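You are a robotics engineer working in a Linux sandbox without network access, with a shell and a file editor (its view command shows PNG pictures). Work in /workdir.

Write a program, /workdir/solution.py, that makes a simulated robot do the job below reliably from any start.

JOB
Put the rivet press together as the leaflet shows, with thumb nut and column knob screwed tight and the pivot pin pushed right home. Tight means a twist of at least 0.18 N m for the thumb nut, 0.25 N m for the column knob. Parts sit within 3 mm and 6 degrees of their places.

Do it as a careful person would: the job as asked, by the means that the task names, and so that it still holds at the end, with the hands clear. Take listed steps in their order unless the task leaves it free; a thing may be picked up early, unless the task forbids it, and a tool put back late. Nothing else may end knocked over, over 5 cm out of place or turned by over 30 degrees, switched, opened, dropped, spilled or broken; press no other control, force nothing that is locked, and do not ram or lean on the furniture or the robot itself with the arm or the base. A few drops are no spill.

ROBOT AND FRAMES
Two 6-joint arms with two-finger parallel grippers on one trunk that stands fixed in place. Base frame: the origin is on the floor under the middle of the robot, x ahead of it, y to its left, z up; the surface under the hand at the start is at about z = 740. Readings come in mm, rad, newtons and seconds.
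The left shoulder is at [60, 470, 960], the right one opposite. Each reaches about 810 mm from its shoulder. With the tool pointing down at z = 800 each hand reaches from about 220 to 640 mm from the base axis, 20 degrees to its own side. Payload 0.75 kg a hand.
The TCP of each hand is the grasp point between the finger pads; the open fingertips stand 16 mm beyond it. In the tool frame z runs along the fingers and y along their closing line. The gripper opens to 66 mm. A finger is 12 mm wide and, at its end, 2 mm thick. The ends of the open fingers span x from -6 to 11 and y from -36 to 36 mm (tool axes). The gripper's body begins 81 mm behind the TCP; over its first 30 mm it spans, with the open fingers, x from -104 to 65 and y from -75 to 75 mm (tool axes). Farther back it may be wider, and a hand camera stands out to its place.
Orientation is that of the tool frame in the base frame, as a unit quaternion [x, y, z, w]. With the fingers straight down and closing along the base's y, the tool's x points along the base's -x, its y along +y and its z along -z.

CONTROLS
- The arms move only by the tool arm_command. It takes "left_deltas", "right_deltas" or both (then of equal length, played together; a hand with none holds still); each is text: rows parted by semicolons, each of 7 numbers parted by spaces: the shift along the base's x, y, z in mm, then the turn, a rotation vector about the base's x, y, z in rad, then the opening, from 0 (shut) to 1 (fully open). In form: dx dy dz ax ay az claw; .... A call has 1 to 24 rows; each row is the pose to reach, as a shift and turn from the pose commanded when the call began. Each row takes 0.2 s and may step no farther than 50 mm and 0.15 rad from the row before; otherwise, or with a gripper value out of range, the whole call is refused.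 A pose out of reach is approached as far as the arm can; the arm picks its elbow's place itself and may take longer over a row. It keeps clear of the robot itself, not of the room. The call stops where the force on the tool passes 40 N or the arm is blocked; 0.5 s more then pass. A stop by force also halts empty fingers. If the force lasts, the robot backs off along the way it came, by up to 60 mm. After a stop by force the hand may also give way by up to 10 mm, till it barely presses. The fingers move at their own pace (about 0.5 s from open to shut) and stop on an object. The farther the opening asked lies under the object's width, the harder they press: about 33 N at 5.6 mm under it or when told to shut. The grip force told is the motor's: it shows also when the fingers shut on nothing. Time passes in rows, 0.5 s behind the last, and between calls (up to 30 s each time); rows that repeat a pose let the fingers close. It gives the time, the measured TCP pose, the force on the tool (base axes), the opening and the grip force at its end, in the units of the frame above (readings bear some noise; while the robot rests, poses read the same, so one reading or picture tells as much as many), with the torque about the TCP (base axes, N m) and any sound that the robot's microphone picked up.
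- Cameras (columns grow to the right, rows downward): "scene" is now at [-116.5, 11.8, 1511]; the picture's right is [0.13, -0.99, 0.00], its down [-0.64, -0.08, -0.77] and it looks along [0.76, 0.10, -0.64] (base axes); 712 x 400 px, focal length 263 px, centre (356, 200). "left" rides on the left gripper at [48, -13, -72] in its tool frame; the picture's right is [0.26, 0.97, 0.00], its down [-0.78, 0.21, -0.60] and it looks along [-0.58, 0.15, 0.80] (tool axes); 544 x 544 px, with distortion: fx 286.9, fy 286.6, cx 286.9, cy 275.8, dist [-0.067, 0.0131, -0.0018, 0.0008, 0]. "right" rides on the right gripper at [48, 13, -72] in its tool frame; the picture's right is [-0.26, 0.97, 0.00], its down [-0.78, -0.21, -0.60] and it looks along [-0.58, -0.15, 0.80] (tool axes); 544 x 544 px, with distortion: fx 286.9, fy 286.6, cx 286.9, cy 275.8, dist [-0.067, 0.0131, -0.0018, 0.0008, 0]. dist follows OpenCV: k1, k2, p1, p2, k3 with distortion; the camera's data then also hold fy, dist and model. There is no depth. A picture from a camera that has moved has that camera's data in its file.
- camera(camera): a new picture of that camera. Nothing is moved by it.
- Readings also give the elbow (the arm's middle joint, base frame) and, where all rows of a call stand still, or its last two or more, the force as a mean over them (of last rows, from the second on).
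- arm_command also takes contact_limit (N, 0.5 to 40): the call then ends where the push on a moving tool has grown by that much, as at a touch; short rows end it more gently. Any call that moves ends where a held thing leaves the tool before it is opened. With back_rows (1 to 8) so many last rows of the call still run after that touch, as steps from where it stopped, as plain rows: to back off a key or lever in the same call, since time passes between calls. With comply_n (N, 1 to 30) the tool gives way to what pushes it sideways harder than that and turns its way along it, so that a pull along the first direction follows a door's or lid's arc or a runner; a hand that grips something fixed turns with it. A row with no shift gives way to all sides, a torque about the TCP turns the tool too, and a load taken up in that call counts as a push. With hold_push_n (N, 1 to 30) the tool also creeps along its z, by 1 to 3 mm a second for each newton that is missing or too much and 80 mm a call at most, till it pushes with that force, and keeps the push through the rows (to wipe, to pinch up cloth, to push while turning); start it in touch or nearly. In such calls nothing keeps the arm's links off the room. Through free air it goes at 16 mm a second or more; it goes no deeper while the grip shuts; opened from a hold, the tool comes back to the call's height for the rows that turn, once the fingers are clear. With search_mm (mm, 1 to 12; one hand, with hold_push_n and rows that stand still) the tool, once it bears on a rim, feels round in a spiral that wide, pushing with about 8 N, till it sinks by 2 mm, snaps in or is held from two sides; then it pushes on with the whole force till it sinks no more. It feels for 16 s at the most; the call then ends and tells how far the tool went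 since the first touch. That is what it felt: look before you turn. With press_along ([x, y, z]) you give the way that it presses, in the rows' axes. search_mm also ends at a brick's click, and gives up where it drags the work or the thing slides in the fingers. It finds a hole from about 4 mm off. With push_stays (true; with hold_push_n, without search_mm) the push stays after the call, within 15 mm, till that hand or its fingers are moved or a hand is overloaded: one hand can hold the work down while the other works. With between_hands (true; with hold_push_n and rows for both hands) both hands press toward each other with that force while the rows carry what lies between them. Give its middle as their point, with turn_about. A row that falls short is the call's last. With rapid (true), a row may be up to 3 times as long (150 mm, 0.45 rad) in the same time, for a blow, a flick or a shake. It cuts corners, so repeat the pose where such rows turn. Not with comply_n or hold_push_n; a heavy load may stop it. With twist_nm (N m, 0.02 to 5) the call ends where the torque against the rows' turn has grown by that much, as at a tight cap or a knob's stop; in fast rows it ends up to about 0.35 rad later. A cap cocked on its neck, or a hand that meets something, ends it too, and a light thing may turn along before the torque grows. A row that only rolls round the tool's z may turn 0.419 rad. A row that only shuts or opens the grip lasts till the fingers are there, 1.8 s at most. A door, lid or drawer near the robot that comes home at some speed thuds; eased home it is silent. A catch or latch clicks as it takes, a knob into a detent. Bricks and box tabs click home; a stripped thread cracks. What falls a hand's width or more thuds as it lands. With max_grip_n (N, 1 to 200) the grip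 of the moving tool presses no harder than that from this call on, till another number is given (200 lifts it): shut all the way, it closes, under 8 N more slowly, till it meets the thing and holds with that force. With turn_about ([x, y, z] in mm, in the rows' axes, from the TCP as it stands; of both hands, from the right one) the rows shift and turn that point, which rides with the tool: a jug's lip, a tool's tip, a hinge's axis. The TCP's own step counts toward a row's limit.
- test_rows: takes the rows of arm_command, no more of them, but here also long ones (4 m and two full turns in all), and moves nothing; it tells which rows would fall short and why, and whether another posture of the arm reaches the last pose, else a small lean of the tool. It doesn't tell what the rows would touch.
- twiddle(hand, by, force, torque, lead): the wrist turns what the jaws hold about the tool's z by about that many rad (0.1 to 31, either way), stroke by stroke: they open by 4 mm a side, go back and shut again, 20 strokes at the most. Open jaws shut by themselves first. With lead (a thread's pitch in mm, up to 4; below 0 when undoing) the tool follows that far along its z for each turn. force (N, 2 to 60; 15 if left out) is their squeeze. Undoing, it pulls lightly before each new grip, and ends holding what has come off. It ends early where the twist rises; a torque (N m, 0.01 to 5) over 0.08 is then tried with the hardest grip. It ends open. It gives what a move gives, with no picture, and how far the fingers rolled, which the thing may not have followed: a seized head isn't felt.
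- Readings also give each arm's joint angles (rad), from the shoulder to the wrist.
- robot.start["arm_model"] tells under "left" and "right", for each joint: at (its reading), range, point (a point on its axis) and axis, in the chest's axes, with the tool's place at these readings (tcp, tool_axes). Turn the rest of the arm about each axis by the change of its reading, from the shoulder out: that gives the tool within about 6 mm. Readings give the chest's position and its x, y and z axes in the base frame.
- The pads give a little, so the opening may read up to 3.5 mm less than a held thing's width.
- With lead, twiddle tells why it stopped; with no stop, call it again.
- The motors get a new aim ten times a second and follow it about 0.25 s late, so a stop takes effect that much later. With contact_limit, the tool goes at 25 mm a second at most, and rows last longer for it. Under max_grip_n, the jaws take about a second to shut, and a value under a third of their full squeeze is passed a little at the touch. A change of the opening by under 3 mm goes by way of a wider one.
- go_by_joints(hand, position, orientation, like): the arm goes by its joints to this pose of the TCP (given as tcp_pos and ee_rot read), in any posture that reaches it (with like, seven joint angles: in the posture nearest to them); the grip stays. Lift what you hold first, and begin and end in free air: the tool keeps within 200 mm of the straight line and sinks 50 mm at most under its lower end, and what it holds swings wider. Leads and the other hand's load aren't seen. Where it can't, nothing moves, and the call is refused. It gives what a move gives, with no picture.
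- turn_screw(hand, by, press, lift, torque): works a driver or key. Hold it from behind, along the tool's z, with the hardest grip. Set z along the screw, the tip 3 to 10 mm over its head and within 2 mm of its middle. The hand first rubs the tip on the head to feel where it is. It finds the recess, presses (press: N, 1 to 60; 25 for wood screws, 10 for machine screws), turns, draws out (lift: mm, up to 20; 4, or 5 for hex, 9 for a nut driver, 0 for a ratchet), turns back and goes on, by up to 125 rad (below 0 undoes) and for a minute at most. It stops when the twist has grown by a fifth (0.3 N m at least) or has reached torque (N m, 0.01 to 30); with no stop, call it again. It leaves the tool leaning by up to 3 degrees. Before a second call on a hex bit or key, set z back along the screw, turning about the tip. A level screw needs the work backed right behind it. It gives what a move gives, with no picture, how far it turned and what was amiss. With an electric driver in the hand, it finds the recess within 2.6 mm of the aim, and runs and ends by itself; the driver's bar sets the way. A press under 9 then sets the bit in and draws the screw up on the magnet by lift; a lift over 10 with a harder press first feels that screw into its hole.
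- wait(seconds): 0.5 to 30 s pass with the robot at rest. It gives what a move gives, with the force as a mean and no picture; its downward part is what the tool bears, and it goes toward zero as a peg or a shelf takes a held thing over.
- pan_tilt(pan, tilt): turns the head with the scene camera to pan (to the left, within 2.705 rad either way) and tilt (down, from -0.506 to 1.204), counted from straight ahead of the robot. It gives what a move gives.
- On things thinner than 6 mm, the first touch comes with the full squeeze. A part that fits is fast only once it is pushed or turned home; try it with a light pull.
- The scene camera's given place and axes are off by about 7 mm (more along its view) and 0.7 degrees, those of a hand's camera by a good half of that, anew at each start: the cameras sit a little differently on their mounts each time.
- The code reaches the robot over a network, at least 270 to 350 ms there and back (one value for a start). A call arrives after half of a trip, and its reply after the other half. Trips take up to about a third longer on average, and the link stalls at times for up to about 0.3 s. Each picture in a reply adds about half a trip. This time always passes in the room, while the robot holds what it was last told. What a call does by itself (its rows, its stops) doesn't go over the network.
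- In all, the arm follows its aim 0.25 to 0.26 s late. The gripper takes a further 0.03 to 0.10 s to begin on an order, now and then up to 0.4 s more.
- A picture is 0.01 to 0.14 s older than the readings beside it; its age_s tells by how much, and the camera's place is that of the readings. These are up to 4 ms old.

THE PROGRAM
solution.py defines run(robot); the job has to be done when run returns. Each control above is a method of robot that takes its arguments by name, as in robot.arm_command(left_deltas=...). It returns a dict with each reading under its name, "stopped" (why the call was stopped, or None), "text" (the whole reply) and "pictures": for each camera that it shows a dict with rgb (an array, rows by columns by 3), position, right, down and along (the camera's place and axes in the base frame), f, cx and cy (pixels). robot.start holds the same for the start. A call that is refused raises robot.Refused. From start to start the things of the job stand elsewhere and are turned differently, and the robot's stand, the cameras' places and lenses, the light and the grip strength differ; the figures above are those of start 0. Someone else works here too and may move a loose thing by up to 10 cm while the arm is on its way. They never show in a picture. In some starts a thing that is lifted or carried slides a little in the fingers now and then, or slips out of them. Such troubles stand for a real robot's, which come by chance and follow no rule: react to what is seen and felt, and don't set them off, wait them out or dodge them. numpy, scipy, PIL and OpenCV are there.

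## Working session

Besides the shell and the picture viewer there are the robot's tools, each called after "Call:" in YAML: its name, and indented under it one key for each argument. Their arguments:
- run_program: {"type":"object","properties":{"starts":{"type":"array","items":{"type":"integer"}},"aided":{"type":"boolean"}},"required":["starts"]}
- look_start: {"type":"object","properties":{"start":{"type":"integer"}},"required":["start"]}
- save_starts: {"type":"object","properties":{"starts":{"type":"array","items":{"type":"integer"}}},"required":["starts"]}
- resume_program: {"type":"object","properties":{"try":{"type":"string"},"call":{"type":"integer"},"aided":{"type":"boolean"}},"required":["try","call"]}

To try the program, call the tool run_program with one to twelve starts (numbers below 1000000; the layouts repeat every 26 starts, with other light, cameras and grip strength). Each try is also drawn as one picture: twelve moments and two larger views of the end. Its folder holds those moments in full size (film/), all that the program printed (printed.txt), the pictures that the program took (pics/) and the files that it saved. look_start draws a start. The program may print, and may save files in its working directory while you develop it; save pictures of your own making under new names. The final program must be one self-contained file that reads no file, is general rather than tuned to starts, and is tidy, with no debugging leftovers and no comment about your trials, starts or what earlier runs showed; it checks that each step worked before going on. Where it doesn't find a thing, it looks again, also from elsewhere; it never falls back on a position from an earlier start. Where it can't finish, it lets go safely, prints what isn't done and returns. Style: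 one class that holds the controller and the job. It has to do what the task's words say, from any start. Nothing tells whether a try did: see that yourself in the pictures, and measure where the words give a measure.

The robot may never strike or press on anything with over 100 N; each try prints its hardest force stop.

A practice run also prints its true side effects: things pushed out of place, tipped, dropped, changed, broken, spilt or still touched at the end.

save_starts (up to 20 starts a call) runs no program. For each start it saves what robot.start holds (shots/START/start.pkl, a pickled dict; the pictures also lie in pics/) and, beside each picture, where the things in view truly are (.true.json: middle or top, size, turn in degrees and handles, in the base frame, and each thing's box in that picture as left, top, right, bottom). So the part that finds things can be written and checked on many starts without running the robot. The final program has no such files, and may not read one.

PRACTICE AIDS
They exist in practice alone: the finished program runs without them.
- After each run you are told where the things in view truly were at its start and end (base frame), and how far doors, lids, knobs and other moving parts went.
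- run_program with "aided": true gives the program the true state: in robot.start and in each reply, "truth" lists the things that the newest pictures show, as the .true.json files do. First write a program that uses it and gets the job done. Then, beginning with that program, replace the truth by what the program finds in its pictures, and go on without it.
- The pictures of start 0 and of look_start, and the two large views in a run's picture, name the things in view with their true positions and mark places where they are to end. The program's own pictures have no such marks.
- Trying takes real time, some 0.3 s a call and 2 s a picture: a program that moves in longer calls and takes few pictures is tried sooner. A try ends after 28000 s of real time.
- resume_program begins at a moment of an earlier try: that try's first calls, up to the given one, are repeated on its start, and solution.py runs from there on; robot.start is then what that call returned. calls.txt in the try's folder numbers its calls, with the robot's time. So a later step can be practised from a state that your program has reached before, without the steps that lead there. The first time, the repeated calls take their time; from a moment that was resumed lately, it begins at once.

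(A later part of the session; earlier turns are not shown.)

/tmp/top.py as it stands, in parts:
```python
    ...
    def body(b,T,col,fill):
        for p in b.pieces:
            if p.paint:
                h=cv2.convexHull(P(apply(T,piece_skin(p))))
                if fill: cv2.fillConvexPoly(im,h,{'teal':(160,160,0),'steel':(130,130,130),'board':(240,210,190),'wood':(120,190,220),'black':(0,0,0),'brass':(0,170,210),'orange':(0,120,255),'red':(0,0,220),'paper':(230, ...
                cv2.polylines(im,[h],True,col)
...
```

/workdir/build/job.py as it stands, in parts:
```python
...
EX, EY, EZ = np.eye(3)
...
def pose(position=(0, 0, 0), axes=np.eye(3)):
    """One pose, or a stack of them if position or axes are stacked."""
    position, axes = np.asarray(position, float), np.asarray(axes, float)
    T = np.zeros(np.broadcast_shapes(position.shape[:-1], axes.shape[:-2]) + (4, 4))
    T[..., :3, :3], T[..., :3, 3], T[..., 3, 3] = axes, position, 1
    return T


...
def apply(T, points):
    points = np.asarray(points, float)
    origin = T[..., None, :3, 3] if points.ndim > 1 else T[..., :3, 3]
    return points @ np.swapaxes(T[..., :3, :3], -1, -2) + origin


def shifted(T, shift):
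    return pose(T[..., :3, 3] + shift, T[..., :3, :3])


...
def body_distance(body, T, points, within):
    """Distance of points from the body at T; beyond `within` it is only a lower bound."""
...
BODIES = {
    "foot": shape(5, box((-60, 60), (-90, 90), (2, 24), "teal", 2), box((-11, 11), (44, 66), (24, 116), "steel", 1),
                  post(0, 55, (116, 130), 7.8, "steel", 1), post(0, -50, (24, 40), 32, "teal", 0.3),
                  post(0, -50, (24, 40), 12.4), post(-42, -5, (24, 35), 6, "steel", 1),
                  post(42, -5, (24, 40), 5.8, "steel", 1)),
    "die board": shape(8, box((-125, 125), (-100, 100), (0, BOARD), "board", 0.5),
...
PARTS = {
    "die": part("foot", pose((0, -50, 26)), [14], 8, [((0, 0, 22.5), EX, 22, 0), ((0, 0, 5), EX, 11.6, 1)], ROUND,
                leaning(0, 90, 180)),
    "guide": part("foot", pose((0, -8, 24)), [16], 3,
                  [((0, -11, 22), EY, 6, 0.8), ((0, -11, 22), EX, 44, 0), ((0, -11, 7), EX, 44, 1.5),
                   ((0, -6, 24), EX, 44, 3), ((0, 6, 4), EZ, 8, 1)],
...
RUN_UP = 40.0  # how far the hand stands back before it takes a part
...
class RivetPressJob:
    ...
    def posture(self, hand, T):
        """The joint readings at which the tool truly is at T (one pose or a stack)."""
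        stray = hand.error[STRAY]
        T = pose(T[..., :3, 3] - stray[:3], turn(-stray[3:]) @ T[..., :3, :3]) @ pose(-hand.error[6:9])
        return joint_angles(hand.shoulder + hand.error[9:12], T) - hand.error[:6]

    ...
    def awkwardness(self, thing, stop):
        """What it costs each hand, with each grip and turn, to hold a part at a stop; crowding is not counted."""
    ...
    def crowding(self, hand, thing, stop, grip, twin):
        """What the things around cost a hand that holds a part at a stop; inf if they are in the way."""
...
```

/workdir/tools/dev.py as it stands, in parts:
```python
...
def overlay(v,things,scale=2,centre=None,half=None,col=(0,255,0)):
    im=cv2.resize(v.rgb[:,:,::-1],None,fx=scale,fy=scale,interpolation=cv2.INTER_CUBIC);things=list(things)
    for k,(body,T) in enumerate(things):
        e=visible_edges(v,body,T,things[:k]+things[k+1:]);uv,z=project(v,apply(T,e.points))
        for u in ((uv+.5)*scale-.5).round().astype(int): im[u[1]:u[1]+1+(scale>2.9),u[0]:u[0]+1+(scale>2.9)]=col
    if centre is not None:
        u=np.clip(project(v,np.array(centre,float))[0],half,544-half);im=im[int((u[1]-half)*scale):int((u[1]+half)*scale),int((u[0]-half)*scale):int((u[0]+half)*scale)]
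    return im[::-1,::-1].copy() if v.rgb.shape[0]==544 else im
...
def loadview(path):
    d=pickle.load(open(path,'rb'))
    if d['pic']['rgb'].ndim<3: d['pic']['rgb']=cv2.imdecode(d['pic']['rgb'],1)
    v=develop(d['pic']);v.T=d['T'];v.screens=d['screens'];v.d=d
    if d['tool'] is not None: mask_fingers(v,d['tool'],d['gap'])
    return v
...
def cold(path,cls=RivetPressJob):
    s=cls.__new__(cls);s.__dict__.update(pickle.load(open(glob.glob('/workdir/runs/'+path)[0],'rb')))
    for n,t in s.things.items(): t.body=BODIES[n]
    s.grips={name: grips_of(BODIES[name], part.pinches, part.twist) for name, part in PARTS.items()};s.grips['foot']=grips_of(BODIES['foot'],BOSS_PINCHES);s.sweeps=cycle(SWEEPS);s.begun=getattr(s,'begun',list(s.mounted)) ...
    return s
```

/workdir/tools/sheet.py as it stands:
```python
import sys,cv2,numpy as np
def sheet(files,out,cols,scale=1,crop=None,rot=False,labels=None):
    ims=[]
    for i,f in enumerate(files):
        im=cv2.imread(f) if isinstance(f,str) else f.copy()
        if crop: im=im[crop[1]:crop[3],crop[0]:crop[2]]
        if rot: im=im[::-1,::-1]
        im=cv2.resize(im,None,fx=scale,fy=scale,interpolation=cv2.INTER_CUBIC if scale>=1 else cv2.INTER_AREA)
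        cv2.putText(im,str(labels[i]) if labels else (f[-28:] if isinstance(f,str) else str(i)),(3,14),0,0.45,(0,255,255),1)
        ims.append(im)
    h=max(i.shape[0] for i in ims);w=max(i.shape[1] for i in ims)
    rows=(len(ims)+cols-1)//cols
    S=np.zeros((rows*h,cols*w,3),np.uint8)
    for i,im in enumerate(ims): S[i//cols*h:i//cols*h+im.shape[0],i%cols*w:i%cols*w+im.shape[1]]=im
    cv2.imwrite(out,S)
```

Call:
run_program:
  starts: [78,79,81,83,88,89,93,97,99,100,101,102]
  aided: true

```text
start 78: the program ran to its end; ended at 2262 s after 1037 calls; force stops 1, the hardest at 40 N; side effects: none; picture: runs/047_start78/film.png
truly, at the start (base frame, mm): press foot middle [558.0, 46.0, 805.0], turned -87.0 degrees; brass die middle [551.0, 183.0, 763.0], turned -145.0 degrees; edge guide middle [412.0, 189.0, 755.0], turned 169.0 degrees; column spacer middle [681.0, 329.0, 758.0], turned 10.0 degrees; press head middle [443.0, -82.0, 792.0], turned -112.0 degrees; return spring middle [715.0, -203.0, 753.0], turned -27.0 degrees; press ram middle [611.0, -353.0, 785.0], turned -24.0 degrees; press lever middle [539.0, -287.0, 785.0], turned -87.0 degrees; pivot pin middle [469.0, -205.0, 765.0], turned 165.0 degrees; thumb nut middle [523.0, 348.0, 767.0], turned -97.0 degrees; column knob middle [557.0, 286.0, 764.0], turned 172.0 degrees; ram board middle [535.0, -212.0, 759.0], turned -87.0 degrees; die board middle [543.0, 280.0, 750.0], turned -90.0 degrees
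truly, at the end (base frame, mm): press foot middle [316.0, 105.0, 805.0], turned -102.0 degrees; brass die middle [267.0, 115.0, 780.0], turned 180.0 degrees; edge guide middle [308.0, 107.0, 780.0], turned -102.0 degrees; column spacer middle [370.0, 93.0, 796.0], turned 168.0 degrees; press head middle [318.0, 105.0, 871.0], turned -102.0 degrees; return spring middle [267.0, 117.0, 873.0], turned -11.0 degrees; press ram middle [267.0, 116.0, 853.0], turned -66.0 degrees; press lever middle [234.0, 124.0, 926.0], turned -103.0 degrees; pivot pin middle [301.0, 102.0, 902.0], turned 159.0 degrees; thumb nut middle [302.0, 65.0, 790.0], turned -9.0 degrees; column knob middle [370.0, 94.0, 875.0], turned -69.0 degrees; die board middle [543.0, 280.0, 750.0], turned -90.0 degrees; ram board middle [532.0, -213.0, 759.0], turned -87.0 degrees
The press is assembled.

start 79: the program ran to its end; ended at 1573 s after 728 calls; force stops 0; side effects: none; picture: runs/047_start79/film.png
truly, at the start (base frame, mm): press foot middle [569.0, 80.0, 805.0], turned 155.0 degrees; brass die middle [450.0, 354.0, 763.0], turned -60.0 degrees; edge guide middle [384.0, 425.0, 761.0], turned 5.0 degrees; column spacer middle [394.0, 213.0, 772.0], turned -93.0 degrees; press head middle [363.0, -103.0, 758.0], turned -179.0 degrees; return spring middle [356.0, 140.0, 753.0], turned -16.0 degrees; press ram middle [632.0, -380.0, 785.0], turned -123.0 degrees; press lever middle [543.0, -245.0, 785.0], turned -90.0 degrees; pivot pin middle [478.0, -159.0, 765.0], turned 158.0 degrees; thumb nut middle [517.0, 306.0, 767.0], turned 77.0 degrees; column knob middle [678.0, 343.0, 758.0], turned 95.0 degrees; ram board middle [543.0, -170.0, 759.0], turned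 -90.0 degrees; die board middle [536.0, 340.0, 750.0], turned -90.0 degrees
truly, at the end (base frame, mm): press foot middle [318.0, 104.0, 805.0], turned -111.0 degrees; brass die middle [272.0, 122.0, 780.0], turned -109.0 degrees; edge guide middle [311.0, 107.0, 780.0], turned -111.0 degrees; column spacer middle [369.0, 84.0, 796.0], turned -112.0 degrees; press head middle [320.0, 104.0, 871.0], turned -112.0 degrees; return spring middle [271.0, 123.0, 873.0], turned -149.0 degrees; press ram middle [271.0, 123.0, 853.0], turned -10.0 degrees; press lever middle [240.0, 136.0, 926.0], turned -112.0 degrees; pivot pin middle [304.0, 105.0, 902.0], turned 158.0 degrees; thumb nut middle [298.0, 67.0, 790.0], turned 146.0 degrees; column knob middle [369.0, 84.0, 875.0], turned -111.0 degrees; die board middle [536.0, 340.0, 750.0], turned -90.0 degrees; ram board middle [540.0, -170.0, 759.0], turned -90.0 degrees
The press is assembled.

start 81: the program ran to its end; ended at 1527 s after 603 calls; force stops 0; side effects: none; picture: runs/047_start81/film.png
truly, at the start (base frame, mm): press foot middle [569.0, 12.0, 805.0], turned -85.0 degrees; brass die middle [397.0, 121.0, 754.0], turned 65.0 degrees; edge guide middle [402.0, 335.0, 756.0], turned 47.0 degrees; column spacer middle [700.0, 259.0, 772.0], turned -13.0 degrees; press head middle [604.0, -200.0, 793.0], turned -95.0 degrees; return spring middle [483.0, -112.0, 753.0], turned -16.0 degrees; press ram middle [422.0, -61.0, 785.0], turned 74.0 degrees; press lever middle [543.0, -357.0, 785.0], turned -87.0 degrees; pivot pin middle [473.0, -275.0, 765.0], turned 165.0 degrees; thumb nut middle [507.0, 132.0, 767.0], turned 176.0 degrees; column knob middle [673.0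, 134.0, 758.0], turned -137.0 degrees; die board middle [543.0, 230.0, 750.0], turned -90.0 degrees; ram board middle [538.0, -282.0, 759.0], turned -87.0 degrees
truly, at the end (base frame, mm): press foot middle [328.0, -97.0, 805.0], turned -61.0 degrees; brass die middle [284.0, -121.0, 780.0], turned 119.0 degrees; edge guide middle [321.0, -101.0, 780.0], turned -61.0 degrees; column spacer middle [761.0, 251.0, 772.0], turned -13.0 degrees; press head middle [604.0, -200.0, 793.0], turned -95.0 degrees; return spring middle [483.0, -112.0, 753.0], turned -16.0 degrees; press ram middle [326.0, -270.0, 785.0], turned 74.0 degrees; press lever middle [543.0, -357.0, 785.0], turned -87.0 degrees; pivot pin middle [473.0, -275.0, 765.0], turned 165.0 degrees; thumb nut middle [344.0, -137.0, 790.0], turned -135.0 degrees; column knob middle [673.0, 134.0, 758.0], turned -137.0 degrees; die board middle [543.0, 230.0, 750.0], turned -90.0 degrees; ram board middle [538.0, -282.0, 759.0], turned -87.0 degrees; beige mesh sample middle [538.0, 709.0, 756.0]; navy mesh sample middle [259.0, 705.0, 757.0]

start 83: the program ran to its end; ended at 1565 s after 735 calls; force stops 0; side effects: none; picture: runs/047_start83/film.png
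truly, at the start (base frame, mm): press foot middle [443.0, -4.0, 805.0], turned -4.0 degrees; brass die middle [684.0, 323.0, 754.0], turned -135.0 degrees; edge guide middle [525.0, 367.0, 763.0], turned -106.0 degrees; column spacer middle [554.0, 262.0, 781.0], turned -126.0 degrees; press head middle [551.0, -165.0, 793.0], turned -93.0 degrees; return spring middle [610.0, -313.0, 762.0], turned 9.0 degrees; press ram middle [400.0, -171.0, 785.0], turned -167.0 degrees; press lever middle [549.0, -360.0, 785.0], turned -89.0 degrees; pivot pin middle [482.0, -275.0, 765.0], turned 163.0 degrees; thumb nut middle [616.0, 6.0, 758.0], turned 104.0 degrees; column knob middle [625.0, 90.0, 759.0], turned 23.0 degrees; die board middle [543.0, 230.0, 750.0], turned -90.0 degrees
truly, at the end (base frame, mm): press foot middle [328.0, 84.0, 805.0], turned -98.0 degrees; brass die middle [278.0, 90.0, 780.0], turned 145.0 degrees; edge guide middle [321.0, 85.0, 780.0], turned -97.0 degrees; column spacer middle [382.0, 77.0, 796.0], turned -98.0 degrees; press head middle [330.0, 84.0, 871.0], turned -98.0 degrees; return spring middle [278.0, 91.0, 873.0], turned -46.0 degrees; press ram middle [278.0, 91.0, 853.0], turned -1.0 degrees; press lever middle [245.0, 96.0, 926.0], turned -98.0 degrees; pivot pin middle [314.0, 81.0, 902.0], turned 172.0 degrees; thumb nut middle [318.0, 43.0, 790.0], turned 103.0 degrees; column knob middle [383.0, 76.0, 875.0], turned 64.0 degrees; ram board middle [546.0, -286.0, 759.0], turned -89.0 degrees; die board middle [543.0, 230.0, 750.0], turned -90.0 degrees; navy mesh sample middle [259.0, 705.0, 757.0]
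The press is assembled.

start 88: the program ran to its end; ended at 1420 s after 668 calls; force stops 0; side effects: none; picture: runs/047_start88/film.png
truly, at the start (base frame, mm): press foot middle [392.0, 72.0, 805.0], turned -117.0 degrees; brass die middle [408.0, 409.0, 754.0], turned 76.0 degrees; edge guide middle [383.0, 278.0, 756.0], turned -150.0 degrees; column spacer middle [467.0, 459.0, 781.0], turned -45.0 degrees; press head middle [607.0, 81.0, 784.0], turned -12.0 degrees; return spring middle [543.0, -99.0, 762.0], turned 127.0 degrees; press ram middle [496.0, -362.0, 785.0], turned -4.0 degrees; press lever middle [543.0, -245.0, 785.0], turned -90.0 degrees; pivot pin middle [478.0, -159.0, 765.0], turned 156.0 degrees; thumb nut middle [512.0, 250.0, 767.0], turned 138.0 degrees; column knob middle [569.0, 365.0, 764.0], turned 52.0 degrees; die board middle [554.0, 352.0, 750.0], turned -91.0 degrees; ram board middle [543.0, -170.0, 759.0], turned -90.0 degrees
truly, at the end (base frame, mm): press foot middle [319.0, 107.0, 805.0], turned -117.0 degrees; brass die middle [275.0, 129.0, 780.0], turned 36.0 degrees; edge guide middle [312.0, 111.0, 780.0], turned -117.0 degrees; column spacer middle [368.0, 82.0, 796.0], turned -27.0 degrees; press head middle [321.0, 107.0, 871.0], turned -117.0 degrees; return spring middle [274.0, 130.0, 873.0], turned 162.0 degrees; press ram middle [274.0, 130.0, 853.0], turned -45.0 degrees; press lever middle [245.0, 146.0, 926.0], turned -117.0 degrees; pivot pin middle [304.0, 108.0, 902.0], turned -24.0 degrees; thumb nut middle [296.0, 72.0, 790.0], turned -122.0 degrees; column knob middle [368.0, 82.0, 875.0], turned 148.0 degrees; die board middle [554.0, 352.0, 750.0], turned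 -91.0 degrees; ram board middle [542.0, -170.0, 759.0], turned -90.0 degrees
The press is assembled.

start 89: the program ran to its end; ended at 1499 s after 747 calls; force stops 0; side effects: none; picture: runs/047_start89/film.png
truly, at the start (base frame, mm): press foot middle [583.0, 70.0, 805.0], turned -4.0 degrees; brass die middle [387.0, 441.0, 754.0], turned -68.0 degrees; edge guide middle [534.0, 330.0, 765.0], turned -140.0 degrees; column spacer middle [429.0, 151.0, 772.0], turned 98.0 degrees; press head middle [354.0, -34.0, 784.0], turned 11.0 degrees; return spring middle [342.0, -141.0, 753.0], turned 171.0 degrees; press ram middle [622.0, -98.0, 794.0], turned 127.0 degrees; press lever middle [543.0, -245.0, 785.0], turned -90.0 degrees; pivot pin middle [478.0, -159.0, 765.0], turned 158.0 degrees; thumb nut middle [607.0, 234.0, 767.0], turned 170.0 degrees; column knob middle [671.0, 309.0, 755.0], turned 40.0 degrees; die board middle [530.0, 330.0, 750.0], turned -86.0 degrees; ram board middle [543.0, -170.0, 759.0], turned -90.0 degrees
truly, at the end (base frame, mm): press foot middle [327.0, 118.0, 805.0], turned -101.0 degrees; brass die middle [278.0, 127.0, 780.0], turned -124.0 degrees; edge guide middle [319.0, 120.0, 780.0], turned -102.0 degrees; column spacer middle [381.0, 107.0, 796.0], turned 78.0 degrees; press head middle [329.0, 117.0, 871.0], turned -102.0 degrees; return spring middle [278.0, 127.0, 873.0], turned -143.0 degrees; press ram middle [278.0, 128.0, 853.0], turned 98.0 degrees; press lever middle [245.0, 135.0, 926.0], turned -102.0 degrees; pivot pin middle [313.0, 115.0, 902.0], turned 168.0 degrees; thumb nut middle [314.0, 78.0, 790.0], turned 26.0 degrees; column knob middle [381.0, 107.0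, 875.0], turned -31.0 degrees; die board middle [530.0, 330.0, 750.0], turned -86.0 degrees; ram board middle [543.0, -170.0, 759.0], turned -90.0 degrees
The press is assembled.

start 93: the program ran to its end; ended at 1437 s after 692 calls; force stops 0; side effects: none; picture: runs/047_start93/film.png
truly, at the start (base frame, mm): press foot middle [566.0, 66.0, 805.0], turned -115.0 degrees; brass die middle [549.0, 514.0, 754.0], turned -158.0 degrees; edge guide middle [593.0, 208.0, 765.0], turned 158.0 degrees; column spacer middle [476.0, 316.0, 781.0], turned 100.0 degrees; press head middle [520.0, -89.0, 793.0], turned -99.0 degrees; return spring middle [698.0, -222.0, 753.0], turned -91.0 degrees; press ram middle [552.0, -344.0, 785.0], turned -83.0 degrees; press lever middle [543.0, -245.0, 785.0], turned -90.0 degrees; pivot pin middle [478.0, -159.0, 765.0], turned 159.0 degrees; thumb nut middle [545.0, 389.0, 767.0], turned -163.0 degrees; column knob middle [675.0, 363.0, 755.0], turned 170.0 degrees; die board middle [543.0, 330.0, 750.0], turned -90.0 degrees; ram board middle [543.0, -170.0, 759.0], turned -90.0 degrees
truly, at the end (base frame, mm): press foot middle [318.0, 113.0, 805.0], turned -103.0 degrees; brass die middle [269.0, 124.0, 780.0], turned 160.0 degrees; edge guide middle [310.0, 115.0, 780.0], turned -103.0 degrees; column spacer middle [372.0, 101.0, 796.0], turned 77.0 degrees; press head middle [320.0, 113.0, 871.0], turned -103.0 degrees; return spring middle [269.0, 124.0, 873.0], turned -102.0 degrees; press ram middle [269.0, 124.0, 853.0], turned 24.0 degrees; press lever middle [237.0, 131.0, 926.0], turned -103.0 degrees; pivot pin middle [304.0, 111.0, 902.0], turned 167.0 degrees; thumb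 nut middle [304.0, 73.0, 790.0], turned -93.0 degrees; column knob middle [372.0, 101.0, 875.0], turned 60.0 degrees; die board middle [543.0, 330.0, 750.0], turned -90.0 degrees; ram board middle [542.0, -170.0, 759.0], turned -90.0 degrees
The press is assembled.

start 97: the program ran to its end; ended at 1824 s after 811 calls; force stops 1, the hardest at 40 N; side effects: none; picture: runs/047_start97/film.png
truly, at the start (base frame, mm): press foot middle [540.0, -10.0, 805.0], turned -74.0 degrees; brass die middle [547.0, 144.0, 763.0], turned 1.0 degrees; edge guide middle [394.0, 347.0, 756.0], turned -141.0 degrees; column spacer middle [627.0, 296.0, 781.0], turned -59.0 degrees; press head middle [506.0, -165.0, 793.0], turned 71.0 degrees; return spring middle [513.0, -290.0, 762.0], turned 175.0 degrees; press ram middle [381.0, -247.0, 785.0], turned 46.0 degrees; press lever middle [543.0, -345.0, 785.0], turned -90.0 degrees; pivot pin middle [478.0, -259.0, 765.0], turned 160.0 degrees; thumb nut middle [553.0, 283.0, 767.0], turned 18.0 degrees; column knob middle [663.0, 177.0, 759.0], turned -98.0 degrees; die board middle [532.0, 230.0, 750.0], turned -87.0 degrees; ram board middle [543.0, -270.0, 759.0], turned -90.0 degrees
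truly, at the end (base frame, mm): press foot middle [315.0, -106.0, 805.0], turned -62.0 degrees; brass die middle [271.0, -130.0, 780.0], turned -78.0 degrees; edge guide middle [308.0, -109.0, 780.0], turned -62.0 degrees; column spacer middle [364.0, -80.0, 796.0], turned -62.0 degrees; press head middle [317.0, -105.0, 871.0], turned -62.0 degrees; return spring middle [272.0, -131.0, 873.0], turned -6.0 degrees; press ram middle [271.0, -131.0, 853.0], turned 41.0 degrees; press lever middle [242.0, -146.0, 926.0], turned -62.0 degrees; pivot pin middle [306.0, -117.0, 902.0], turned -151.0 degrees; thumb nut middle [331.0, -145.0, 790.0], turned 62.0 degrees; column knob middle [364.0, -80.0, 875.0], turned -108.0 degrees; ram board middle [543.0, -270.0, 759.0], turned -90.0 degrees; die board middle [532.0, 230.0, 750.0], turned -87.0 degrees; navy mesh sample middle [259.0, 705.0, 757.0]
The press is assembled.

start 99: the program ran to its end; ended at 1797 s after 836 calls; force stops 0; side effects: none; picture: runs/047_start99/film.png
truly, at the start (base frame, mm): press foot middle [577.0, -9.0, 805.0], turned -84.0 degrees; brass die middle [428.0, 394.0, 754.0], turned -180.0 degrees; edge guide middle [501.0, 370.0, 763.0], turned -132.0 degrees; column spacer middle [409.0, 102.0, 772.0], turned -89.0 degrees; press head middle [416.0, -118.0, 784.0], turned -84.0 degrees; return spring middle [377.0, -262.0, 753.0], turned -141.0 degrees; press ram middle [407.0, 14.0, 785.0], turned -80.0 degrees; press lever middle [535.0, -353.0, 785.0], turned -95.0 degrees; pivot pin middle [478.0, -262.0, 765.0], turned 151.0 degrees; thumb nut middle [531.0, 110.0, 767.0], turned 82.0 degrees; column knob middle [617.0, 233.0, 764.0], turned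 143.0 degrees; die board middle [543.0, 230.0, 750.0], turned -90.0 degrees; ram board middle [542.0, -279.0, 759.0], turned -95.0 degrees
truly, at the end (base frame, mm): press foot middle [313.0, -109.0, 805.0], turned -74.0 degrees; brass die middle [265.0, -123.0, 780.0], turned 9.0 degrees; edge guide middle [306.0, -111.0, 780.0], turned -74.0 degrees; column spacer middle [366.0, -95.0, 796.0], turned 105.0 degrees; press head middle [315.0, -109.0, 871.0], turned -74.0 degrees; return spring middle [265.0, -124.0, 873.0], turned 14.0 degrees; press ram middle [265.0, -123.0, 853.0], turned -94.0 degrees; press lever middle [233.0, -132.0, 926.0], turned -75.0 degrees; pivot pin middle [302.0, -118.0, 902.0], turned -165.0 degrees; thumb nut middle [320.0, -151.0, 790.0], turned 154.0 degrees; column knob middle [366.0, -95.0, 875.0], turned -150.0 degrees; ram board middle [541.0, -279.0, 759.0], turned -95.0 degrees; die board middle [543.0, 230.0, 750.0], turned -90.0 degrees; navy mesh sample middle [259.0, 705.0, 757.0]
The press is assembled.

start 100: the program ran to its end; ended at 1794 s after 841 calls; force stops 3, the hardest at 40 N; side effects: none; picture: runs/047_start100/film.png
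truly, at the start (base frame, mm): press foot middle [541.0, 86.0, 805.0], turned -83.0 degrees; brass die middle [377.0, 12.0, 754.0], turned 179.0 degrees; edge guide middle [447.0, 363.0, 765.0], turned -87.0 degrees; column spacer middle [326.0, 252.0, 772.0], turned 104.0 degrees; press head middle [521.0, 9.0, 777.0], turned 82.0 degrees; return spring middle [538.0, -289.0, 762.0], turned -157.0 degrees; press ram middle [555.0, -164.0, 794.0], turned 45.0 degrees; press lever middle [524.0, -244.0, 785.0], turned -99.0 degrees; pivot pin middle [474.0, -149.0, 765.0], turned 148.0 degrees; thumb nut middle [565.0, 344.0, 767.0], turned 25.0 degrees; column knob middle [660.0, 252.0, 755.0], turned 7.0 degrees; die board middle [543.0, 330.0, 750.0], turned -90.0 degrees
truly, at the end (base frame, mm): press foot middle [325.0, 124.0, 805.0], turned -93.0 degrees; brass die middle [275.0, 127.0, 780.0], turned 173.0 degrees; edge guide middle [317.0, 125.0, 780.0], turned -93.0 degrees; column spacer middle [380.0, 121.0, 796.0], turned 177.0 degrees; press head middle [327.0, 124.0, 871.0], turned -93.0 degrees; return spring middle [276.0, 127.0, 873.0], turned 145.0 degrees; press ram middle [275.0, 127.0, 853.0], turned 117.0 degrees; press lever middle [242.0, 129.0, 926.0], turned -93.0 degrees; pivot pin middle [312.0, 120.0, 902.0], turned 177.0 degrees; thumb nut middle [318.0, 83.0, 790.0], turned 122.0 degrees; column knob middle [380.0, 121.0, 875.0], turned -140.0 degrees; die board middle [543.0, 330.0, 750.0], turned -90.0 degrees; ram board middle [535.0, -170.0, 759.0], turned -99.0 degrees
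The press is assembled.

start 101: the program ran to its end; ended at 1565 s after 756 calls; force stops 0; side effects: none; picture: runs/047_start101/film.png
truly, at the start (base frame, mm): press foot middle [571.0, -13.0, 805.0], turned -96.0 degrees; brass die middle [463.0, 99.0, 754.0], turned -26.0 degrees; edge guide middle [641.0, 177.0, 765.0], turned -88.0 degrees; column spacer middle [325.0, 256.0, 772.0], turned 119.0 degrees; press head middle [757.0, -341.0, 784.0], turned -180.0 degrees; return spring middle [500.0, -395.0, 762.0], turned -174.0 degrees; press ram middle [435.0, 21.0, 785.0], turned 4.0 degrees; press lever middle [535.0, -338.0, 785.0], turned -79.0 degrees; pivot pin middle [454.0, -266.0, 765.0], turned 167.0 degrees; thumb nut middle [546.0, 140.0, 767.0], turned 43.0 degrees; column knob middle [559.0, 231.0, 764.0], turned -31.0 degrees; ram board middle [520.0, -265.0, 759.0], turned -79.0 degrees; die board middle [545.0, 234.0, 750.0], turned -88.0 degrees
truly, at the end (base frame, mm): press foot middle [322.0, -104.0, 805.0], turned -75.0 degrees; brass die middle [274.0, -117.0, 780.0], turned -13.0 degrees; edge guide middle [315.0, -106.0, 780.0], turned -75.0 degrees; column spacer middle [374.0, -89.0, 796.0], turned -75.0 degrees; press head middle [324.0, -103.0, 871.0], turned -74.0 degrees; return spring middle [274.0, -118.0, 873.0], turned 49.0 degrees; press ram middle [274.0, -117.0, 853.0], turned -32.0 degrees; press lever middle [241.0, -127.0, 926.0], turned -74.0 degrees; pivot pin middle [310.0, -112.0, 902.0], turned -165.0 degrees; thumb nut middle [328.0, -145.0, 790.0], turned 144.0 degrees; column knob middle [375.0, -89.0, 875.0], turned 116.0 degrees; ram board middle [519.0, -265.0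, 759.0], turned -79.0 degrees; die board middle [545.0, 236.0, 750.0], turned -88.0 degrees; navy mesh sample middle [259.0, 705.0, 757.0]
The press is assembled.

start 102: the program ran to its end; ended at 1680 s after 785 calls; force stops 1, the hardest at 40 N; side effects: none; picture: runs/047_start102/film.png
truly, at the start (base frame, mm): press foot middle [467.0, 185.0, 805.0], turned 74.0 degrees; brass die middle [433.0, 545.0, 754.0], turned 137.0 degrees; edge guide middle [394.0, 346.0, 756.0], turned 40.0 degrees; column spacer middle [639.0, 442.0, 781.0], turned 176.0 degrees; press head middle [545.0, 15.0, 793.0], turned -90.0 degrees; return spring middle [395.0, -96.0, 753.0], turned -144.0 degrees; press ram middle [612.0, 108.0, 785.0], turned -109.0 degrees; press lever middle [543.0, -145.0, 785.0], turned -90.0 degrees; pivot pin middle [478.0, -59.0, 765.0], turned 160.0 degrees; thumb nut middle [524.0, 248.0, 758.0], turned -91.0 degrees; column knob middle [615.0, 348.0, 764.0], turned -127.0 degrees; ram board middle [543.0, -70.0, 759.0], turned -90.0 degrees; die board middle [543.0, 430.0, 750.0], turned -90.0 degrees; leaflet middle [781.0, 53.0, 873.0], turned -95.0 degrees
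truly, at the end (base frame, mm): press foot middle [311.0, -103.0, 805.0], turned -70.0 degrees; edge guide middle [303.0, -105.0, 780.0], turned -70.0 degrees; column spacer middle [362.0, -84.0, 796.0], turned 110.0 degrees; press head middle [312.0, -102.0, 871.0], turned -70.0 degrees; return spring middle [264.0, -120.0, 873.0], turned -1.0 degrees; press ram middle [264.0, -120.0, 853.0], turned -129.0 degrees; press lever middle [233.0, -133.0, 926.0], turned -68.0 degrees; pivot pin middle [300.0, -113.0, 903.0], turned -162.0 degrees; thumb nut middle [321.0, -144.0, 790.0], turned 118.0 degrees; column knob middle [362.0, -84.0, 875.0], turned -142.0 degrees; die board middle [543.0, 430.0, 750.0], turned -90.0 degrees
The press is assembled.
```

```bash
cd /workdir; grep -E "SETBACK|END|Error|LIMIT|UNLOAD|SEEK" runs/047_*/out.txt | uniq | sed 's/runs.047_start//; s/.out.txt//; s/\[.die.*\]/ALL/' | cut -c1-170; grep -c REFIT runs/047_*/out.txt | sed 's/runs.047_start//; s/.out.txt//' | tr '\n' ' '
```

```text
100: 841  1794 END ALL cpu 391 real 3261
101: 756  1565 END ALL cpu 235 real 2816
102: 785  1680 END ALL cpu 193 real 3071
78: 205   471 SETBACK stopped in row 9 (left hand): the held thing left the tool; the commanded pose is now the measured one @ ['advance', 'install', 'put_down', 'travel'
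78: 297   676 SETBACK stopped in row 10 (left hand): the held thing left the tool; the commanded pose is now the measured one @ ['advance', 'install', 'mount', 'hover', '
78: 302   693 SEEK guide False [344.0, 229.0] z[740.0, 772.0] y-111.0 t0
78: 378   850 SETBACK stopped in row 9 (left hand): the held thing left the tool; the commanded pose is now the measured one @ ['advance', 'install', 'pick', 'expect_free
78: 507  1156 SETBACK the spacer is not where it should be @ ['advance', 'install', 'mount', 'insert', '<genexpr>', 'enter', 'line_up', 'review', 'check_load', 'sighted']
78: 508  1162 UNLOAD spacer 139.9
78: 666  1495 SETBACK no grip brings the spring to its place @ ['advance', 'install', 'plan']
78: 706  1597 SETBACK the spring is not where it should be @ ['advance', 'install', 'pick', 'take_hold', 'sighted']
78:1037  2262 END ALL cpu 265 real 3961
79: 421   917 SETBACK stopped in row 1 (left hand): the held thing left the tool; the commanded pose is now the measured one @ ['advance', 'install', 'put_down', 'travel'
79: 728  1573 END ALL cpu 179 real 2833
81:  41   122 SETBACK the ram has moved @ ['advance', 'bring_foot', 'set_aside', 'pick', 'take_hold']
81: 353   780 SETBACK the spacer has moved @ ['advance', 'install', 'pick', 'take_hold']
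81: 354   786 SETBACK no grip brings the spacer to its place @ ['advance', 'install', 'plan']
81: 390   867 SETBACK no grip brings the spacer to its place @ ['advance', 'install', 'plan']
81: 426   967 SETBACK no grip brings the spacer to its place @ ['advance', 'install', 'plan']
81: 496  1182 SETBACK no grip brings the spacer to its place @ ['advance', 'install', 'plan']
81: 532  1287 SETBACK no grip brings the spacer to its place @ ['advance', 'install', 'plan']
81: 602  1501 SETBACK no grip brings the spacer to its place @ ['advance', 'install', 'plan']
81: 603  1527 LIMIT
81: 603  1527 END ALL cpu 424 real 2791
83: 511  1095 SETBACK stopped in row 19 (right hand): the held thing left the tool; the commanded pose is now the measured one @ ['advance', 'install', 'mount', 'hover', 
83: 517  1119 SEEK ram False [386.0, -11.0] z[733.0, 766.0] y-165.0 t85
83: 735  1564 END ALL cpu 257 real 2776
88: 121   288 SETBACK the guide is not where it should be @ ['advance', 'install', 'pick', 'take_hold', 'sighted']
88: 668  1419 END ALL cpu 159 real 2573
89: 747  1499 END ALL cpu 178 real 2711
93: 109   271 SETBACK the die is not where it should be @ ['advance', 'install', 'pick', 'take_hold', 'sighted']
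93: 594  1242 SETBACK the arm does not reach that far @ ['advance', 'install', 'pick', 'take_hold', 'slide', 'straight']
93: 692  1437 END ALL cpu 162 real 2505
97: 218   496 SETBACK the thumb nut is not where it should be @ ['advance', 'install', 'pick', 'take_hold', 'sighted']
97: 811  1824 END ALL cpu 405 real 3287
99: 145   346 SETBACK the die has slipped out @ ['advance', 'install', 'pick', 'check_load']
99: 361   818 SETBACK stopped in row 9 (left hand): the held thing left the tool; the commanded pose is now the measured one @ ['advance', 'install', 'mount', 'hover', 't
99: 368   845 SEEK spacer False [410.0, 161.0] z[740.0, 776.0] y-90.0 t90
99: 621  1376 SETBACK there is no clear way for the left hand @ ['advance', 'install', 'pick', 'go_home', 'travel']
99: 836  1797 END ALL cpu 216 real 3387
100:3 101:2 102:3 78:4 79:1 81:0 83:1 88:3 89:0 93:0 97:0 99:4 
```

```bash
cd /workdir; ls runs/047_start81 | tr '\n' ' '; tail -3 runs/047_start81/calls.txt | cut -c1-200; cat > /tmp/s5.py <<'EOF'
import sys;sys.path[:0]=['/workdir/tools','/tmp']
from dev import *
j=cold('047_start81/cp_sb354.pkl');th=j.things['spacer'];print(th.T)
j2=cold('047_start81/cp_survey389.pkl') if glob.glob('runs/047_start81/cp_survey389.pkl') else None
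EOF
python3 /tmp/s5.py; grep -E "FOUND|PLAN spacer|PICK spacer" runs/047_start81/out.txt | cut -c1-150
```

```text
calls.txt cp_die.pkl cp_die_done.pkl cp_guide.pkl cp_guide_done.pkl cp_sb353.pkl cp_sb354.pkl cp_sb390.pkl cp_sb41.pkl cp_sb426.pkl cp_sb496.pkl cp_sb532.pkl cp_sb602.pkl cp_survey182.pkl cp_survey39.pkl cp_survey390.pkl cp_survey426.pkl cp_survey496.pkl cp_survey532.pkl cp_survey602.pkl cp_thumbnut.pkl cp_thumbnut_done.pkl film film.png log.pkl out.txt pics printed.txt solution.py views 601 1499.8 s arm_command
602 1501.3 s arm_command
603 1526.7 s arm_command
None
  39    88 FOUND die:4 guide:3 thumb:4 space:2 head:5 knob:2 sprin:6 ram:4 lever:7 pin:7
 182   420 FOUND space:2
 349   766 PLAN spacer 3.8 ['l w36 ->(372,-75) up0 tilt30']
 349   766 PICK spacer l w36 ->(372,-75) up0 tilt30 [700.0, 259.0] z[740.0, 804.0] y-13.0 t0
 390   867 FOUND space:2
 426   967 FOUND space:4
 460  1072 FOUND space:NONE
 496  1182 FOUND space:2
 532  1287 FOUND space:4
 566  1392 FOUND space:NONE
 602  1501 FOUND space:2
```

```bash
cd /workdir; cat > /tmp/s5.py <<'EOF'
import sys;sys.path[:0]=['/workdir/tools','/tmp']
from dev import *
j=cold('047_start81/cp_survey390.pkl');th=j.things['spacer'];print(th.T.round(2),j.things['leaflet'].T[:3,3],j.things['leaflet'].T[:2,1])
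print('to leaflet',body_distance(BODIES['leaflet'],j.things['leaflet'].T,apply(th.T,th.body.skin),100).min())
st=Record(T=th.T,way=RUN_UP*EZ,reserved=None);c=j.awkwardness(th,st);G=j.grips['spacer']
print(np.isfinite(c).sum())
for k,g,t in list(zip(*np.nonzero(np.isfinite(c))))[:60]:
    T=th.T@PARTS['spacer'].twins[t]@G.T[g];h=j.hands[k]
    print(k,g,t,'%.1f'%c[k,g,t],T[:3,2].round(2),j.posture(h,T).round(2),j.crowding(h,th,st,g,t))
ims=[]
for f in sorted(glob.glob('runs/047_start81/views/*.pkl')):
    n=int(f[-8:-4])
    if n in(351,353,359,361,363,371):
        v=loadview(f);ims.append(overlay(v,[(BODIES[k],T) for k,T in v.d['things'].items()],1.3,apply(th.T,th.body.middle),150))
sheet(ims,'v/a.png',3)
EOF
python3 /tmp/s5.py | cut -c1-150
```

```text
[[  0.2  -1.   -0.  761.4]
 [  1.    0.2  -0.  250.6]
 [  0.   -0.    1.  741.8]
 [  0.    0.    0.    1. ]] [698.8  -5.3 740. ] [0. 1.]
to leaflet 30.40639881661788
0
```

View /workdir/v/a.png

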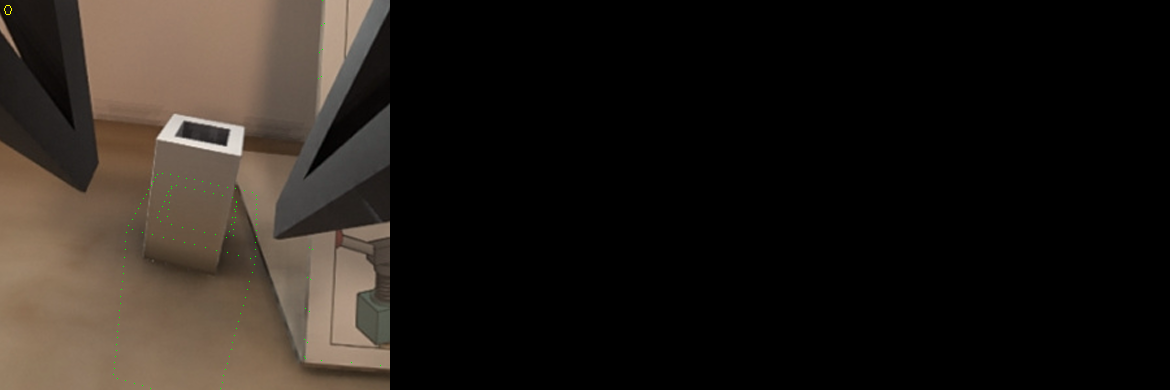

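```bash
cd /workdir; cat > /tmp/s5.py <<'EOF'
import sys;sys.path[:0]=['/workdir/tools','/tmp']
from dev import *
np.set_printoptions(precision=2)
j=cold('047_start81/cp_survey390.pkl');th=j.things['spacer'];G=j.grips['spacer'];h=j.hands[0];print(h.error[:12]*([57]*6+[1]*6))
for g in range(len(G.T)):
  for t,tw in enumerate(PARTS['spacer'].twins):
    T=th.T@tw@G.T[g]
    if T[0,2]>.5 and T[2,2]<.2 and T[2,0]>0 and t<4: print(g,t,T[:3,2],T[2,3].round(),*[j.posture(h,X)[1:] for X in(T,shifted(T,40*EZ),T@pose(-40*EZ))])
EOF
python3 /tmp/s5.py | cut -c1-170
```

```text
[ 1.31 -0.17 -0.54 -3.67  1.93 -3.77  0.41  0.76  0.71 -0.61  0.71  1.08]
21 2 [ 0.51 -0.1  -0.86] 799.0 [1.36 0.21 0.14 1.01 3.08] [1.3  0.21 0.14 1.08 3.09] [1.23 0.36 0.15 0.99 3.08]
22 2 [ 0.64 -0.13 -0.75] 797.0 [1.2  0.61 0.21 0.6  3.02] [1.14 0.6  0.19 0.67 3.03] [0.99 0.92 0.24 0.5  2.98]
23 2 [ 0.76 -0.16 -0.63] 795.0 [1.1  0.9  0.43 0.25 2.79] [1.03 0.91 0.37 0.31 2.86] [0.93 1.16 0.62 0.17 2.59]
24 2 [ 0.86 -0.18 -0.48] 793.0 [1.09 1.05 2.04 0.09 1.19] [1.   1.08 1.55 0.08 1.68] [0.93 1.31 2.53 0.16 0.68]
25 2 [ 0.93 -0.2  -0.32] 791.0 [1.12 1.12 2.84 0.31 0.38] [1.03 1.16 2.78 0.26 0.44] [0.98 1.38 2.91 0.43 0.3 ]
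26 2 [ 0.97 -0.21 -0.15] 789.0 [1.19 1.12 2.98 0.54 0.25] [1.08 1.18 2.96 0.51 0.27] [1.07 1.38 3.   0.68 0.21]
27 2 [ 0.98 -0.21  0.02] 787.0 [1.29 1.05 3.03 0.75 0.21] [1.17 1.14 3.03 0.72 0.21] [1.19 1.31 3.04 0.9  0.18]
28 2 [ 0.96 -0.21  0.19] 785.0 [1.42 0.9  3.06 0.9  0.19] [1.29 1.02 3.06 0.9  0.19] [1.33 1.17 3.07 1.08 0.17]
57 0 [ 0.51 -0.1  -0.86] 799.0 [1.36 0.21 0.14 1.01 3.08] [1.3  0.21 0.14 1.08 3.09] [1.23 0.36 0.15 0.99 3.08]
58 0 [ 0.64 -0.13 -0.75] 797.0 [1.2  0.61 0.21 0.6  3.02] [1.14 0.6  0.19 0.67 3.03] [0.99 0.92 0.24 0.5  2.98]
59 0 [ 0.76 -0.16 -0.63] 795.0 [1.1  0.9  0.43 0.25 2.79] [1.03 0.91 0.37 0.31 2.86] [0.93 1.16 0.62 0.17 2.59]
60 0 [ 0.86 -0.18 -0.48] 793.0 [1.09 1.05 2.04 0.09 1.19] [1.   1.08 1.55 0.08 1.68] [0.93 1.31 2.53 0.16 0.68]
61 0 [ 0.93 -0.2  -0.32] 791.0 [1.12 1.12 2.84 0.31 0.38] [1.03 1.16 2.78 0.26 0.44] [0.98 1.38 2.91 0.43 0.3 ]
62 0 [ 0.97 -0.21 -0.15] 789.0 [1.19 1.12 2.98 0.54 0.25] [1.08 1.18 2.96 0.51 0.27] [1.07 1.38 3.   0.68 0.21]
63 0 [ 0.98 -0.21  0.02] 787.0 [1.29 1.05 3.03 0.75 0.21] [1.17 1.14 3.03 0.72 0.21] [1.19 1.31 3.04 0.9  0.18]
64 0 [ 0.96 -0.21  0.19] 785.0 [1.42 0.9  3.06 0.9  0.19] [1.29 1.02 3.06 0.9  0.19] [1.33 1.17 3.07 1.08 0.17]
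93 2 [ 0.51 -0.1  -0.86] 785.0 [1.38 0.21 0.14 0.99 3.08] [1.32 0.21 0.14 1.05 3.09] [1.24 0.39 0.15 0.96 3.07]
94 2 [ 0.64 -0.13 -0.75] 783.0 [1.23 0.6  0.21 0.59 3.01] [1.16 0.6  0.2  0.65 3.03] [1.02 0.92 0.24 0.47 2.97]
95 2 [ 0.76 -0.16 -0.63] 781.0 [1.14 0.89 0.45 0.23 2.77] [1.05 0.91 0.39 0.28 2.84] [0.96 1.16 0.68 0.15 2.53]
96 2 [ 0.86 -0.18 -0.48] 779.0 [1.12 1.03 2.15 0.09 1.07] [1.03 1.07 1.73 0.08 1.49] [0.97 1.3  2.59 0.17 0.62]
97 2 [ 0.93 -0.2  -0.32] 777.0 [1.16 1.09 2.86 0.32 0.37] [1.06 1.15 2.81 0.28 0.42] [1.02 1.36 2.92 0.44 0.29]
98 2 [ 0.97 -0.21 -0.15] 775.0 [1.23 1.09 2.98 0.55 0.25] [1.12 1.16 2.97 0.52 0.26] [1.11 1.35 3.   0.7  0.21]
99 2 [ 0.98 -0.21  0.02] 773.0 [1.33 1.01 3.03 0.75 0.21] [1.21 1.11 3.03 0.73 0.21] [1.23 1.28 3.04 0.91 0.18]
100 2 [ 0.96 -0.21  0.19] 771.0 [1.47 0.84 3.06 0.9  0.19] [1.34 0.98 3.06 0.9  0.19] [1.37 1.12 3.07 1.08 0.17]
129 0 [ 0.51 -0.1  -0.86] 785.0 [1.38 0.21 0.14 0.99 3.08] [1.32 0.21 0.14 1.05 3.09] [1.24 0.39 0.15 0.96 3.07]
130 0 [ 0.64 -0.13 -0.75] 783.0 [1.23 0.6  0.21 0.59 3.01] [1.16 0.6  0.2  0.65 3.03] [1.02 0.92 0.24 0.47 2.97]
131 0 [ 0.76 -0.16 -0.63] 781.0 [1.14 0.89 0.45 0.23 2.77] [1.05 0.91 0.39 0.28 2.84] [0.96 1.16 0.68 0.15 2.53]
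132 0 [ 0.86 -0.18 -0.48] 779.0 [1.12 1.03 2.15 0.09 1.07] [1.03 1.07 1.73 0.08 1.49] [0.97 1.3  2.59 0.17 0.62]
133 0 [ 0.93 -0.2  -0.32] 777.0 [1.16 1.09 2.86 0.32 0.37] [1.06 1.15 2.81 0.28 0.42] [1.02 1.36 2.92 0.44 0.29]
134 0 [ 0.97 -0.21 -0.15] 775.0 [1.23 1.09 2.98 0.55 0.25] [1.12 1.16 2.97 0.52 0.26] [1.11 1.35 3.   0.7  0.21]
135 0 [ 0.98 -0.21  0.02] 773.0 [1.33 1.01 3.03 0.75 0.21] [1.21 1.11 3.03 0.73 0.21] [1.23 1.28 3.04 0.91 0.18]
136 0 [ 0.96 -0.21  0.19] 771.0 [1.47 0.84 3.06 0.9  0.19] [1.34 0.98 3.06 0.9  0.19] [1.37 1.12 3.07 1.08 0.17]
```

```bash
cd /workdir; for s in 78 97 100 102; do grep -A2 -B1 "STOP.*force" runs/047_start$s/out.txt | grep -v "take over" | cut -c1-190 | sed "s/^/$s: /"; done; grep -h REFIT runs/047_*/out.txt | cut -c1-80
```

```text
78:   47   133 STOP stopped in row 7 (left hand): the force on the tool passed its limit at 40 N (the readings are from after the stop); the commanded pose is now the measured one
78:   47   133   pulled [-23.5   7.9  11.9] F [-6.2  4.2  0.3] lag [51.1 -13.0 0.3 | -0.0 -0.2 4.6] gap 30.9
78:   51   138 look l [-0.2 0.1 0.3 | 0.1 -0.1 0.1] foot:0.74/1.0 dieboa:0.52/2.0 die:0.86/1.7 guide:0.68/1.4
97:   58   157 STOP stopped in row 12 (right hand): the force on the tool passed its limit at 40 N (the readings are from after the stop); the commanded pose is now the measured one
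97:   58   157   pulled [-24.9  -7.3  11.1] F [ 2.7  1.7 -3.9] lag [1.9 -1.2 2.2 | -0.5 -0.2 0.3] gap 32.1
97:   62   162 look r [0.4 0.1 0.5 | -0.1 -0.2 0.0] foot:0.56/1.0 dieboa:0.71/1.0
100:   94   238 STOP stopped in row 6 (left hand): the force on the tool passed its limit at 40 N (the readings are from after the stop); the commanded pose is now the measured one
100:   94   238   pulled [-28.    5.    8.5] F [-0.9  1.7  5.4] lag [71.0 -7.8 0.8 | 0.4 -0.5 2.4] gap 30.8
100:   98   243 look l [0.0 0.4 0.7 | -0.1 0.2 -0.0] foot:0.66/1.7 ramboa:0.65/0.6 !head:0.20/2.2 die:0.72/1.6 pin:0.64/0.9 lever:0.79/1.5
100: --
100:  143   350 STOP stopped in row 5 (left hand): the force on the tool passed its limit at 40 N (the readings are from after the stop); the commanded pose is now the measured one
100:  143   350   pulled [-28.    4.2   8.7] F [ 3.3 -1.6  5.7] lag [70.9 -7.6 1.6 | 0.4 -1.1 1.8] gap 31.9
100:  147   355 look l [0.1 -0.2 0.2 | -0.1 0.1 0.0] foot:0.74/1.2 ramboa:0.69/0.9 lever:0.78/0.7 !head:0.10/0.2 pin:0.56/0.8 die:0.67/0.8 ram:0.65/1.1
100: --
100:  192   460 STOP stopped in row 8 (left hand): the force on the tool passed its limit at 40 N (the readings are from after the stop); the commanded pose is now the measured one
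100:  192   460   pulled [-28.    3.9   8.7] F [1.  0.1 6.5] lag [48.4 0.7 4.0 | -0.1 -1.6 1.3] gap 32.1
100:  196   466 look l [0.1 -0.5 0.1 | -0.0 0.1 -0.1] foot:0.72/1.1 ramboa:0.71/0.5 !head:0.01/0.1 !die:0.12/0.4 pin:0.51/0.9 ram:0.66/1.1
102:   99   239 STOP stopped in row 5 (left hand): the force on the tool passed its limit at 40 N (the readings are from after the stop); the commanded pose is now the measured one
102:   99   239   pulled [  2.4 -24.8  12. ] F [ 1.2 -1.  -4.6] lag [-6.7 64.0 0.8 | 0.0 -0.6 1.8] gap 31.2
102:  103   244 look l [0.1 0.0 0.1 | 0.0 -0.1 -0.0] foot:0.66/0.5 head:0.68/0.7 ram:0.63/0.6 !ramboa:0.61/1.6
 570  1264 REFIT knob [-0.5 0.2 -3.2 | -0.4 0.6 0.0]
 698  1514 REFIT ram [-1.5 -3.1 -1.3 | -2.5 1.1 0.1]
 756  1632 REFIT lever [-0.8 -1.9 -4.4 | -2.0 0.7 0.8]
 592  1263 REFIT ram [4.9 0.4 0.0 | 0.2 -3.7 0.1]
 710  1470 REFIT pin [1.0 2.5 0.6 | 1.5 0.4 -2.3]
 444   977 REFIT spacer [-1.4 3.7 1.0 | -3.9 -1.3 -0.5]
 679  1469 REFIT ram [2.1 -3.7 3.8 | -3.1 -2.4 0.2]
 684  1475 REFIT ram [-2.7 2.9 -2.2 | 2.6 2.4 -0.0]
 556  1254 REFIT spacer [0.2 -0.2 -3.1 | -0.3 0.0 0.2]
 761  1733 REFIT spring [-1.2 -1.7 1.0 | -3.4 2.2 -0.1]
 841  1880 REFIT ram [2.4 4.6 0.2 | 3.1 -1.7 0.0]
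 871  1926 REFIT ram [5.1 6.9 -1.0 | 4.6 -3.4 -0.1]
 670  1460 REFIT lever [2.1 -2.3 1.7 | -3.0 -0.3 1.1]
 487  1045 REFIT spring [-1.2 1.2 0.0 | 2.2 3.1 -0.1]
 577  1232 REFIT lever [-1.1 0.8 -4.6 | 2.3 3.2 -0.4]
 607  1303 REFIT pin [0.5 -1.3 0.9 | 1.1 -0.5 -1.8]
 619  1326 REFIT pin [-0.7 -0.5 -2.7 | -3.2 1.3 0.0]
 647  1440 REFIT ram [4.6 1.2 -0.1 | 0.8 -3.3 0.1]
 742  1613 REFIT pin [0.2 -2.0 -2.1 | -3.3 -1.0 0.6]
 774  1673 REFIT pin [-0.6 -1.9 -0.6 | -1.3 -0.4 1.4]
 806  1736 REFIT pin [-0.2 -1.2 -0.6 | -1.1 -0.3 0.6]
```

```bash
cd /workdir; cat > tools/tally.py <<'EOF'
import sys,glob,re
run=sys.argv[1]
P=['die','guide','thumb','spacer','head','knob','spring','ram','lever','pin']
for f in sorted(glob.glob('/workdir/runs/%s_*/out.txt'%run),key=lambda f:int(re.search(r'start(\d+)',f).group(1))):
    ent={};cur=None;at={};pulls=0
    for l in open(f):
        w=l.split()
        if w[2:3]==['PICK']: cur=w[3]
        if w[2:3]==['DRAG']: pulls+=1
        if w[2:3] in(['enter'],['feed'],['thread']) and w[-1]=='False': ent[cur]=ent.get(cur,'')+w[2][0]
    print(re.search(r'start(\d+)',f).group(1),'pulls',pulls,' '.join('%s:%s'%kv for kv in ent.items()))
EOF
python3 tools/tally.py 047
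```

```text
78 pulls 4 ram:eeeee pin:e
79 pulls 6 
81 pulls 7 
83 pulls 4 
88 pulls 1 knob:t pin:e
89 pulls 6 spacer:f
93 pulls 3 die:e
97 pulls 5 
99 pulls 4 pin:ff
100 pulls 6 
101 pulls 4 spacer:eee ram:ee
102 pulls 12 ram:ee
```

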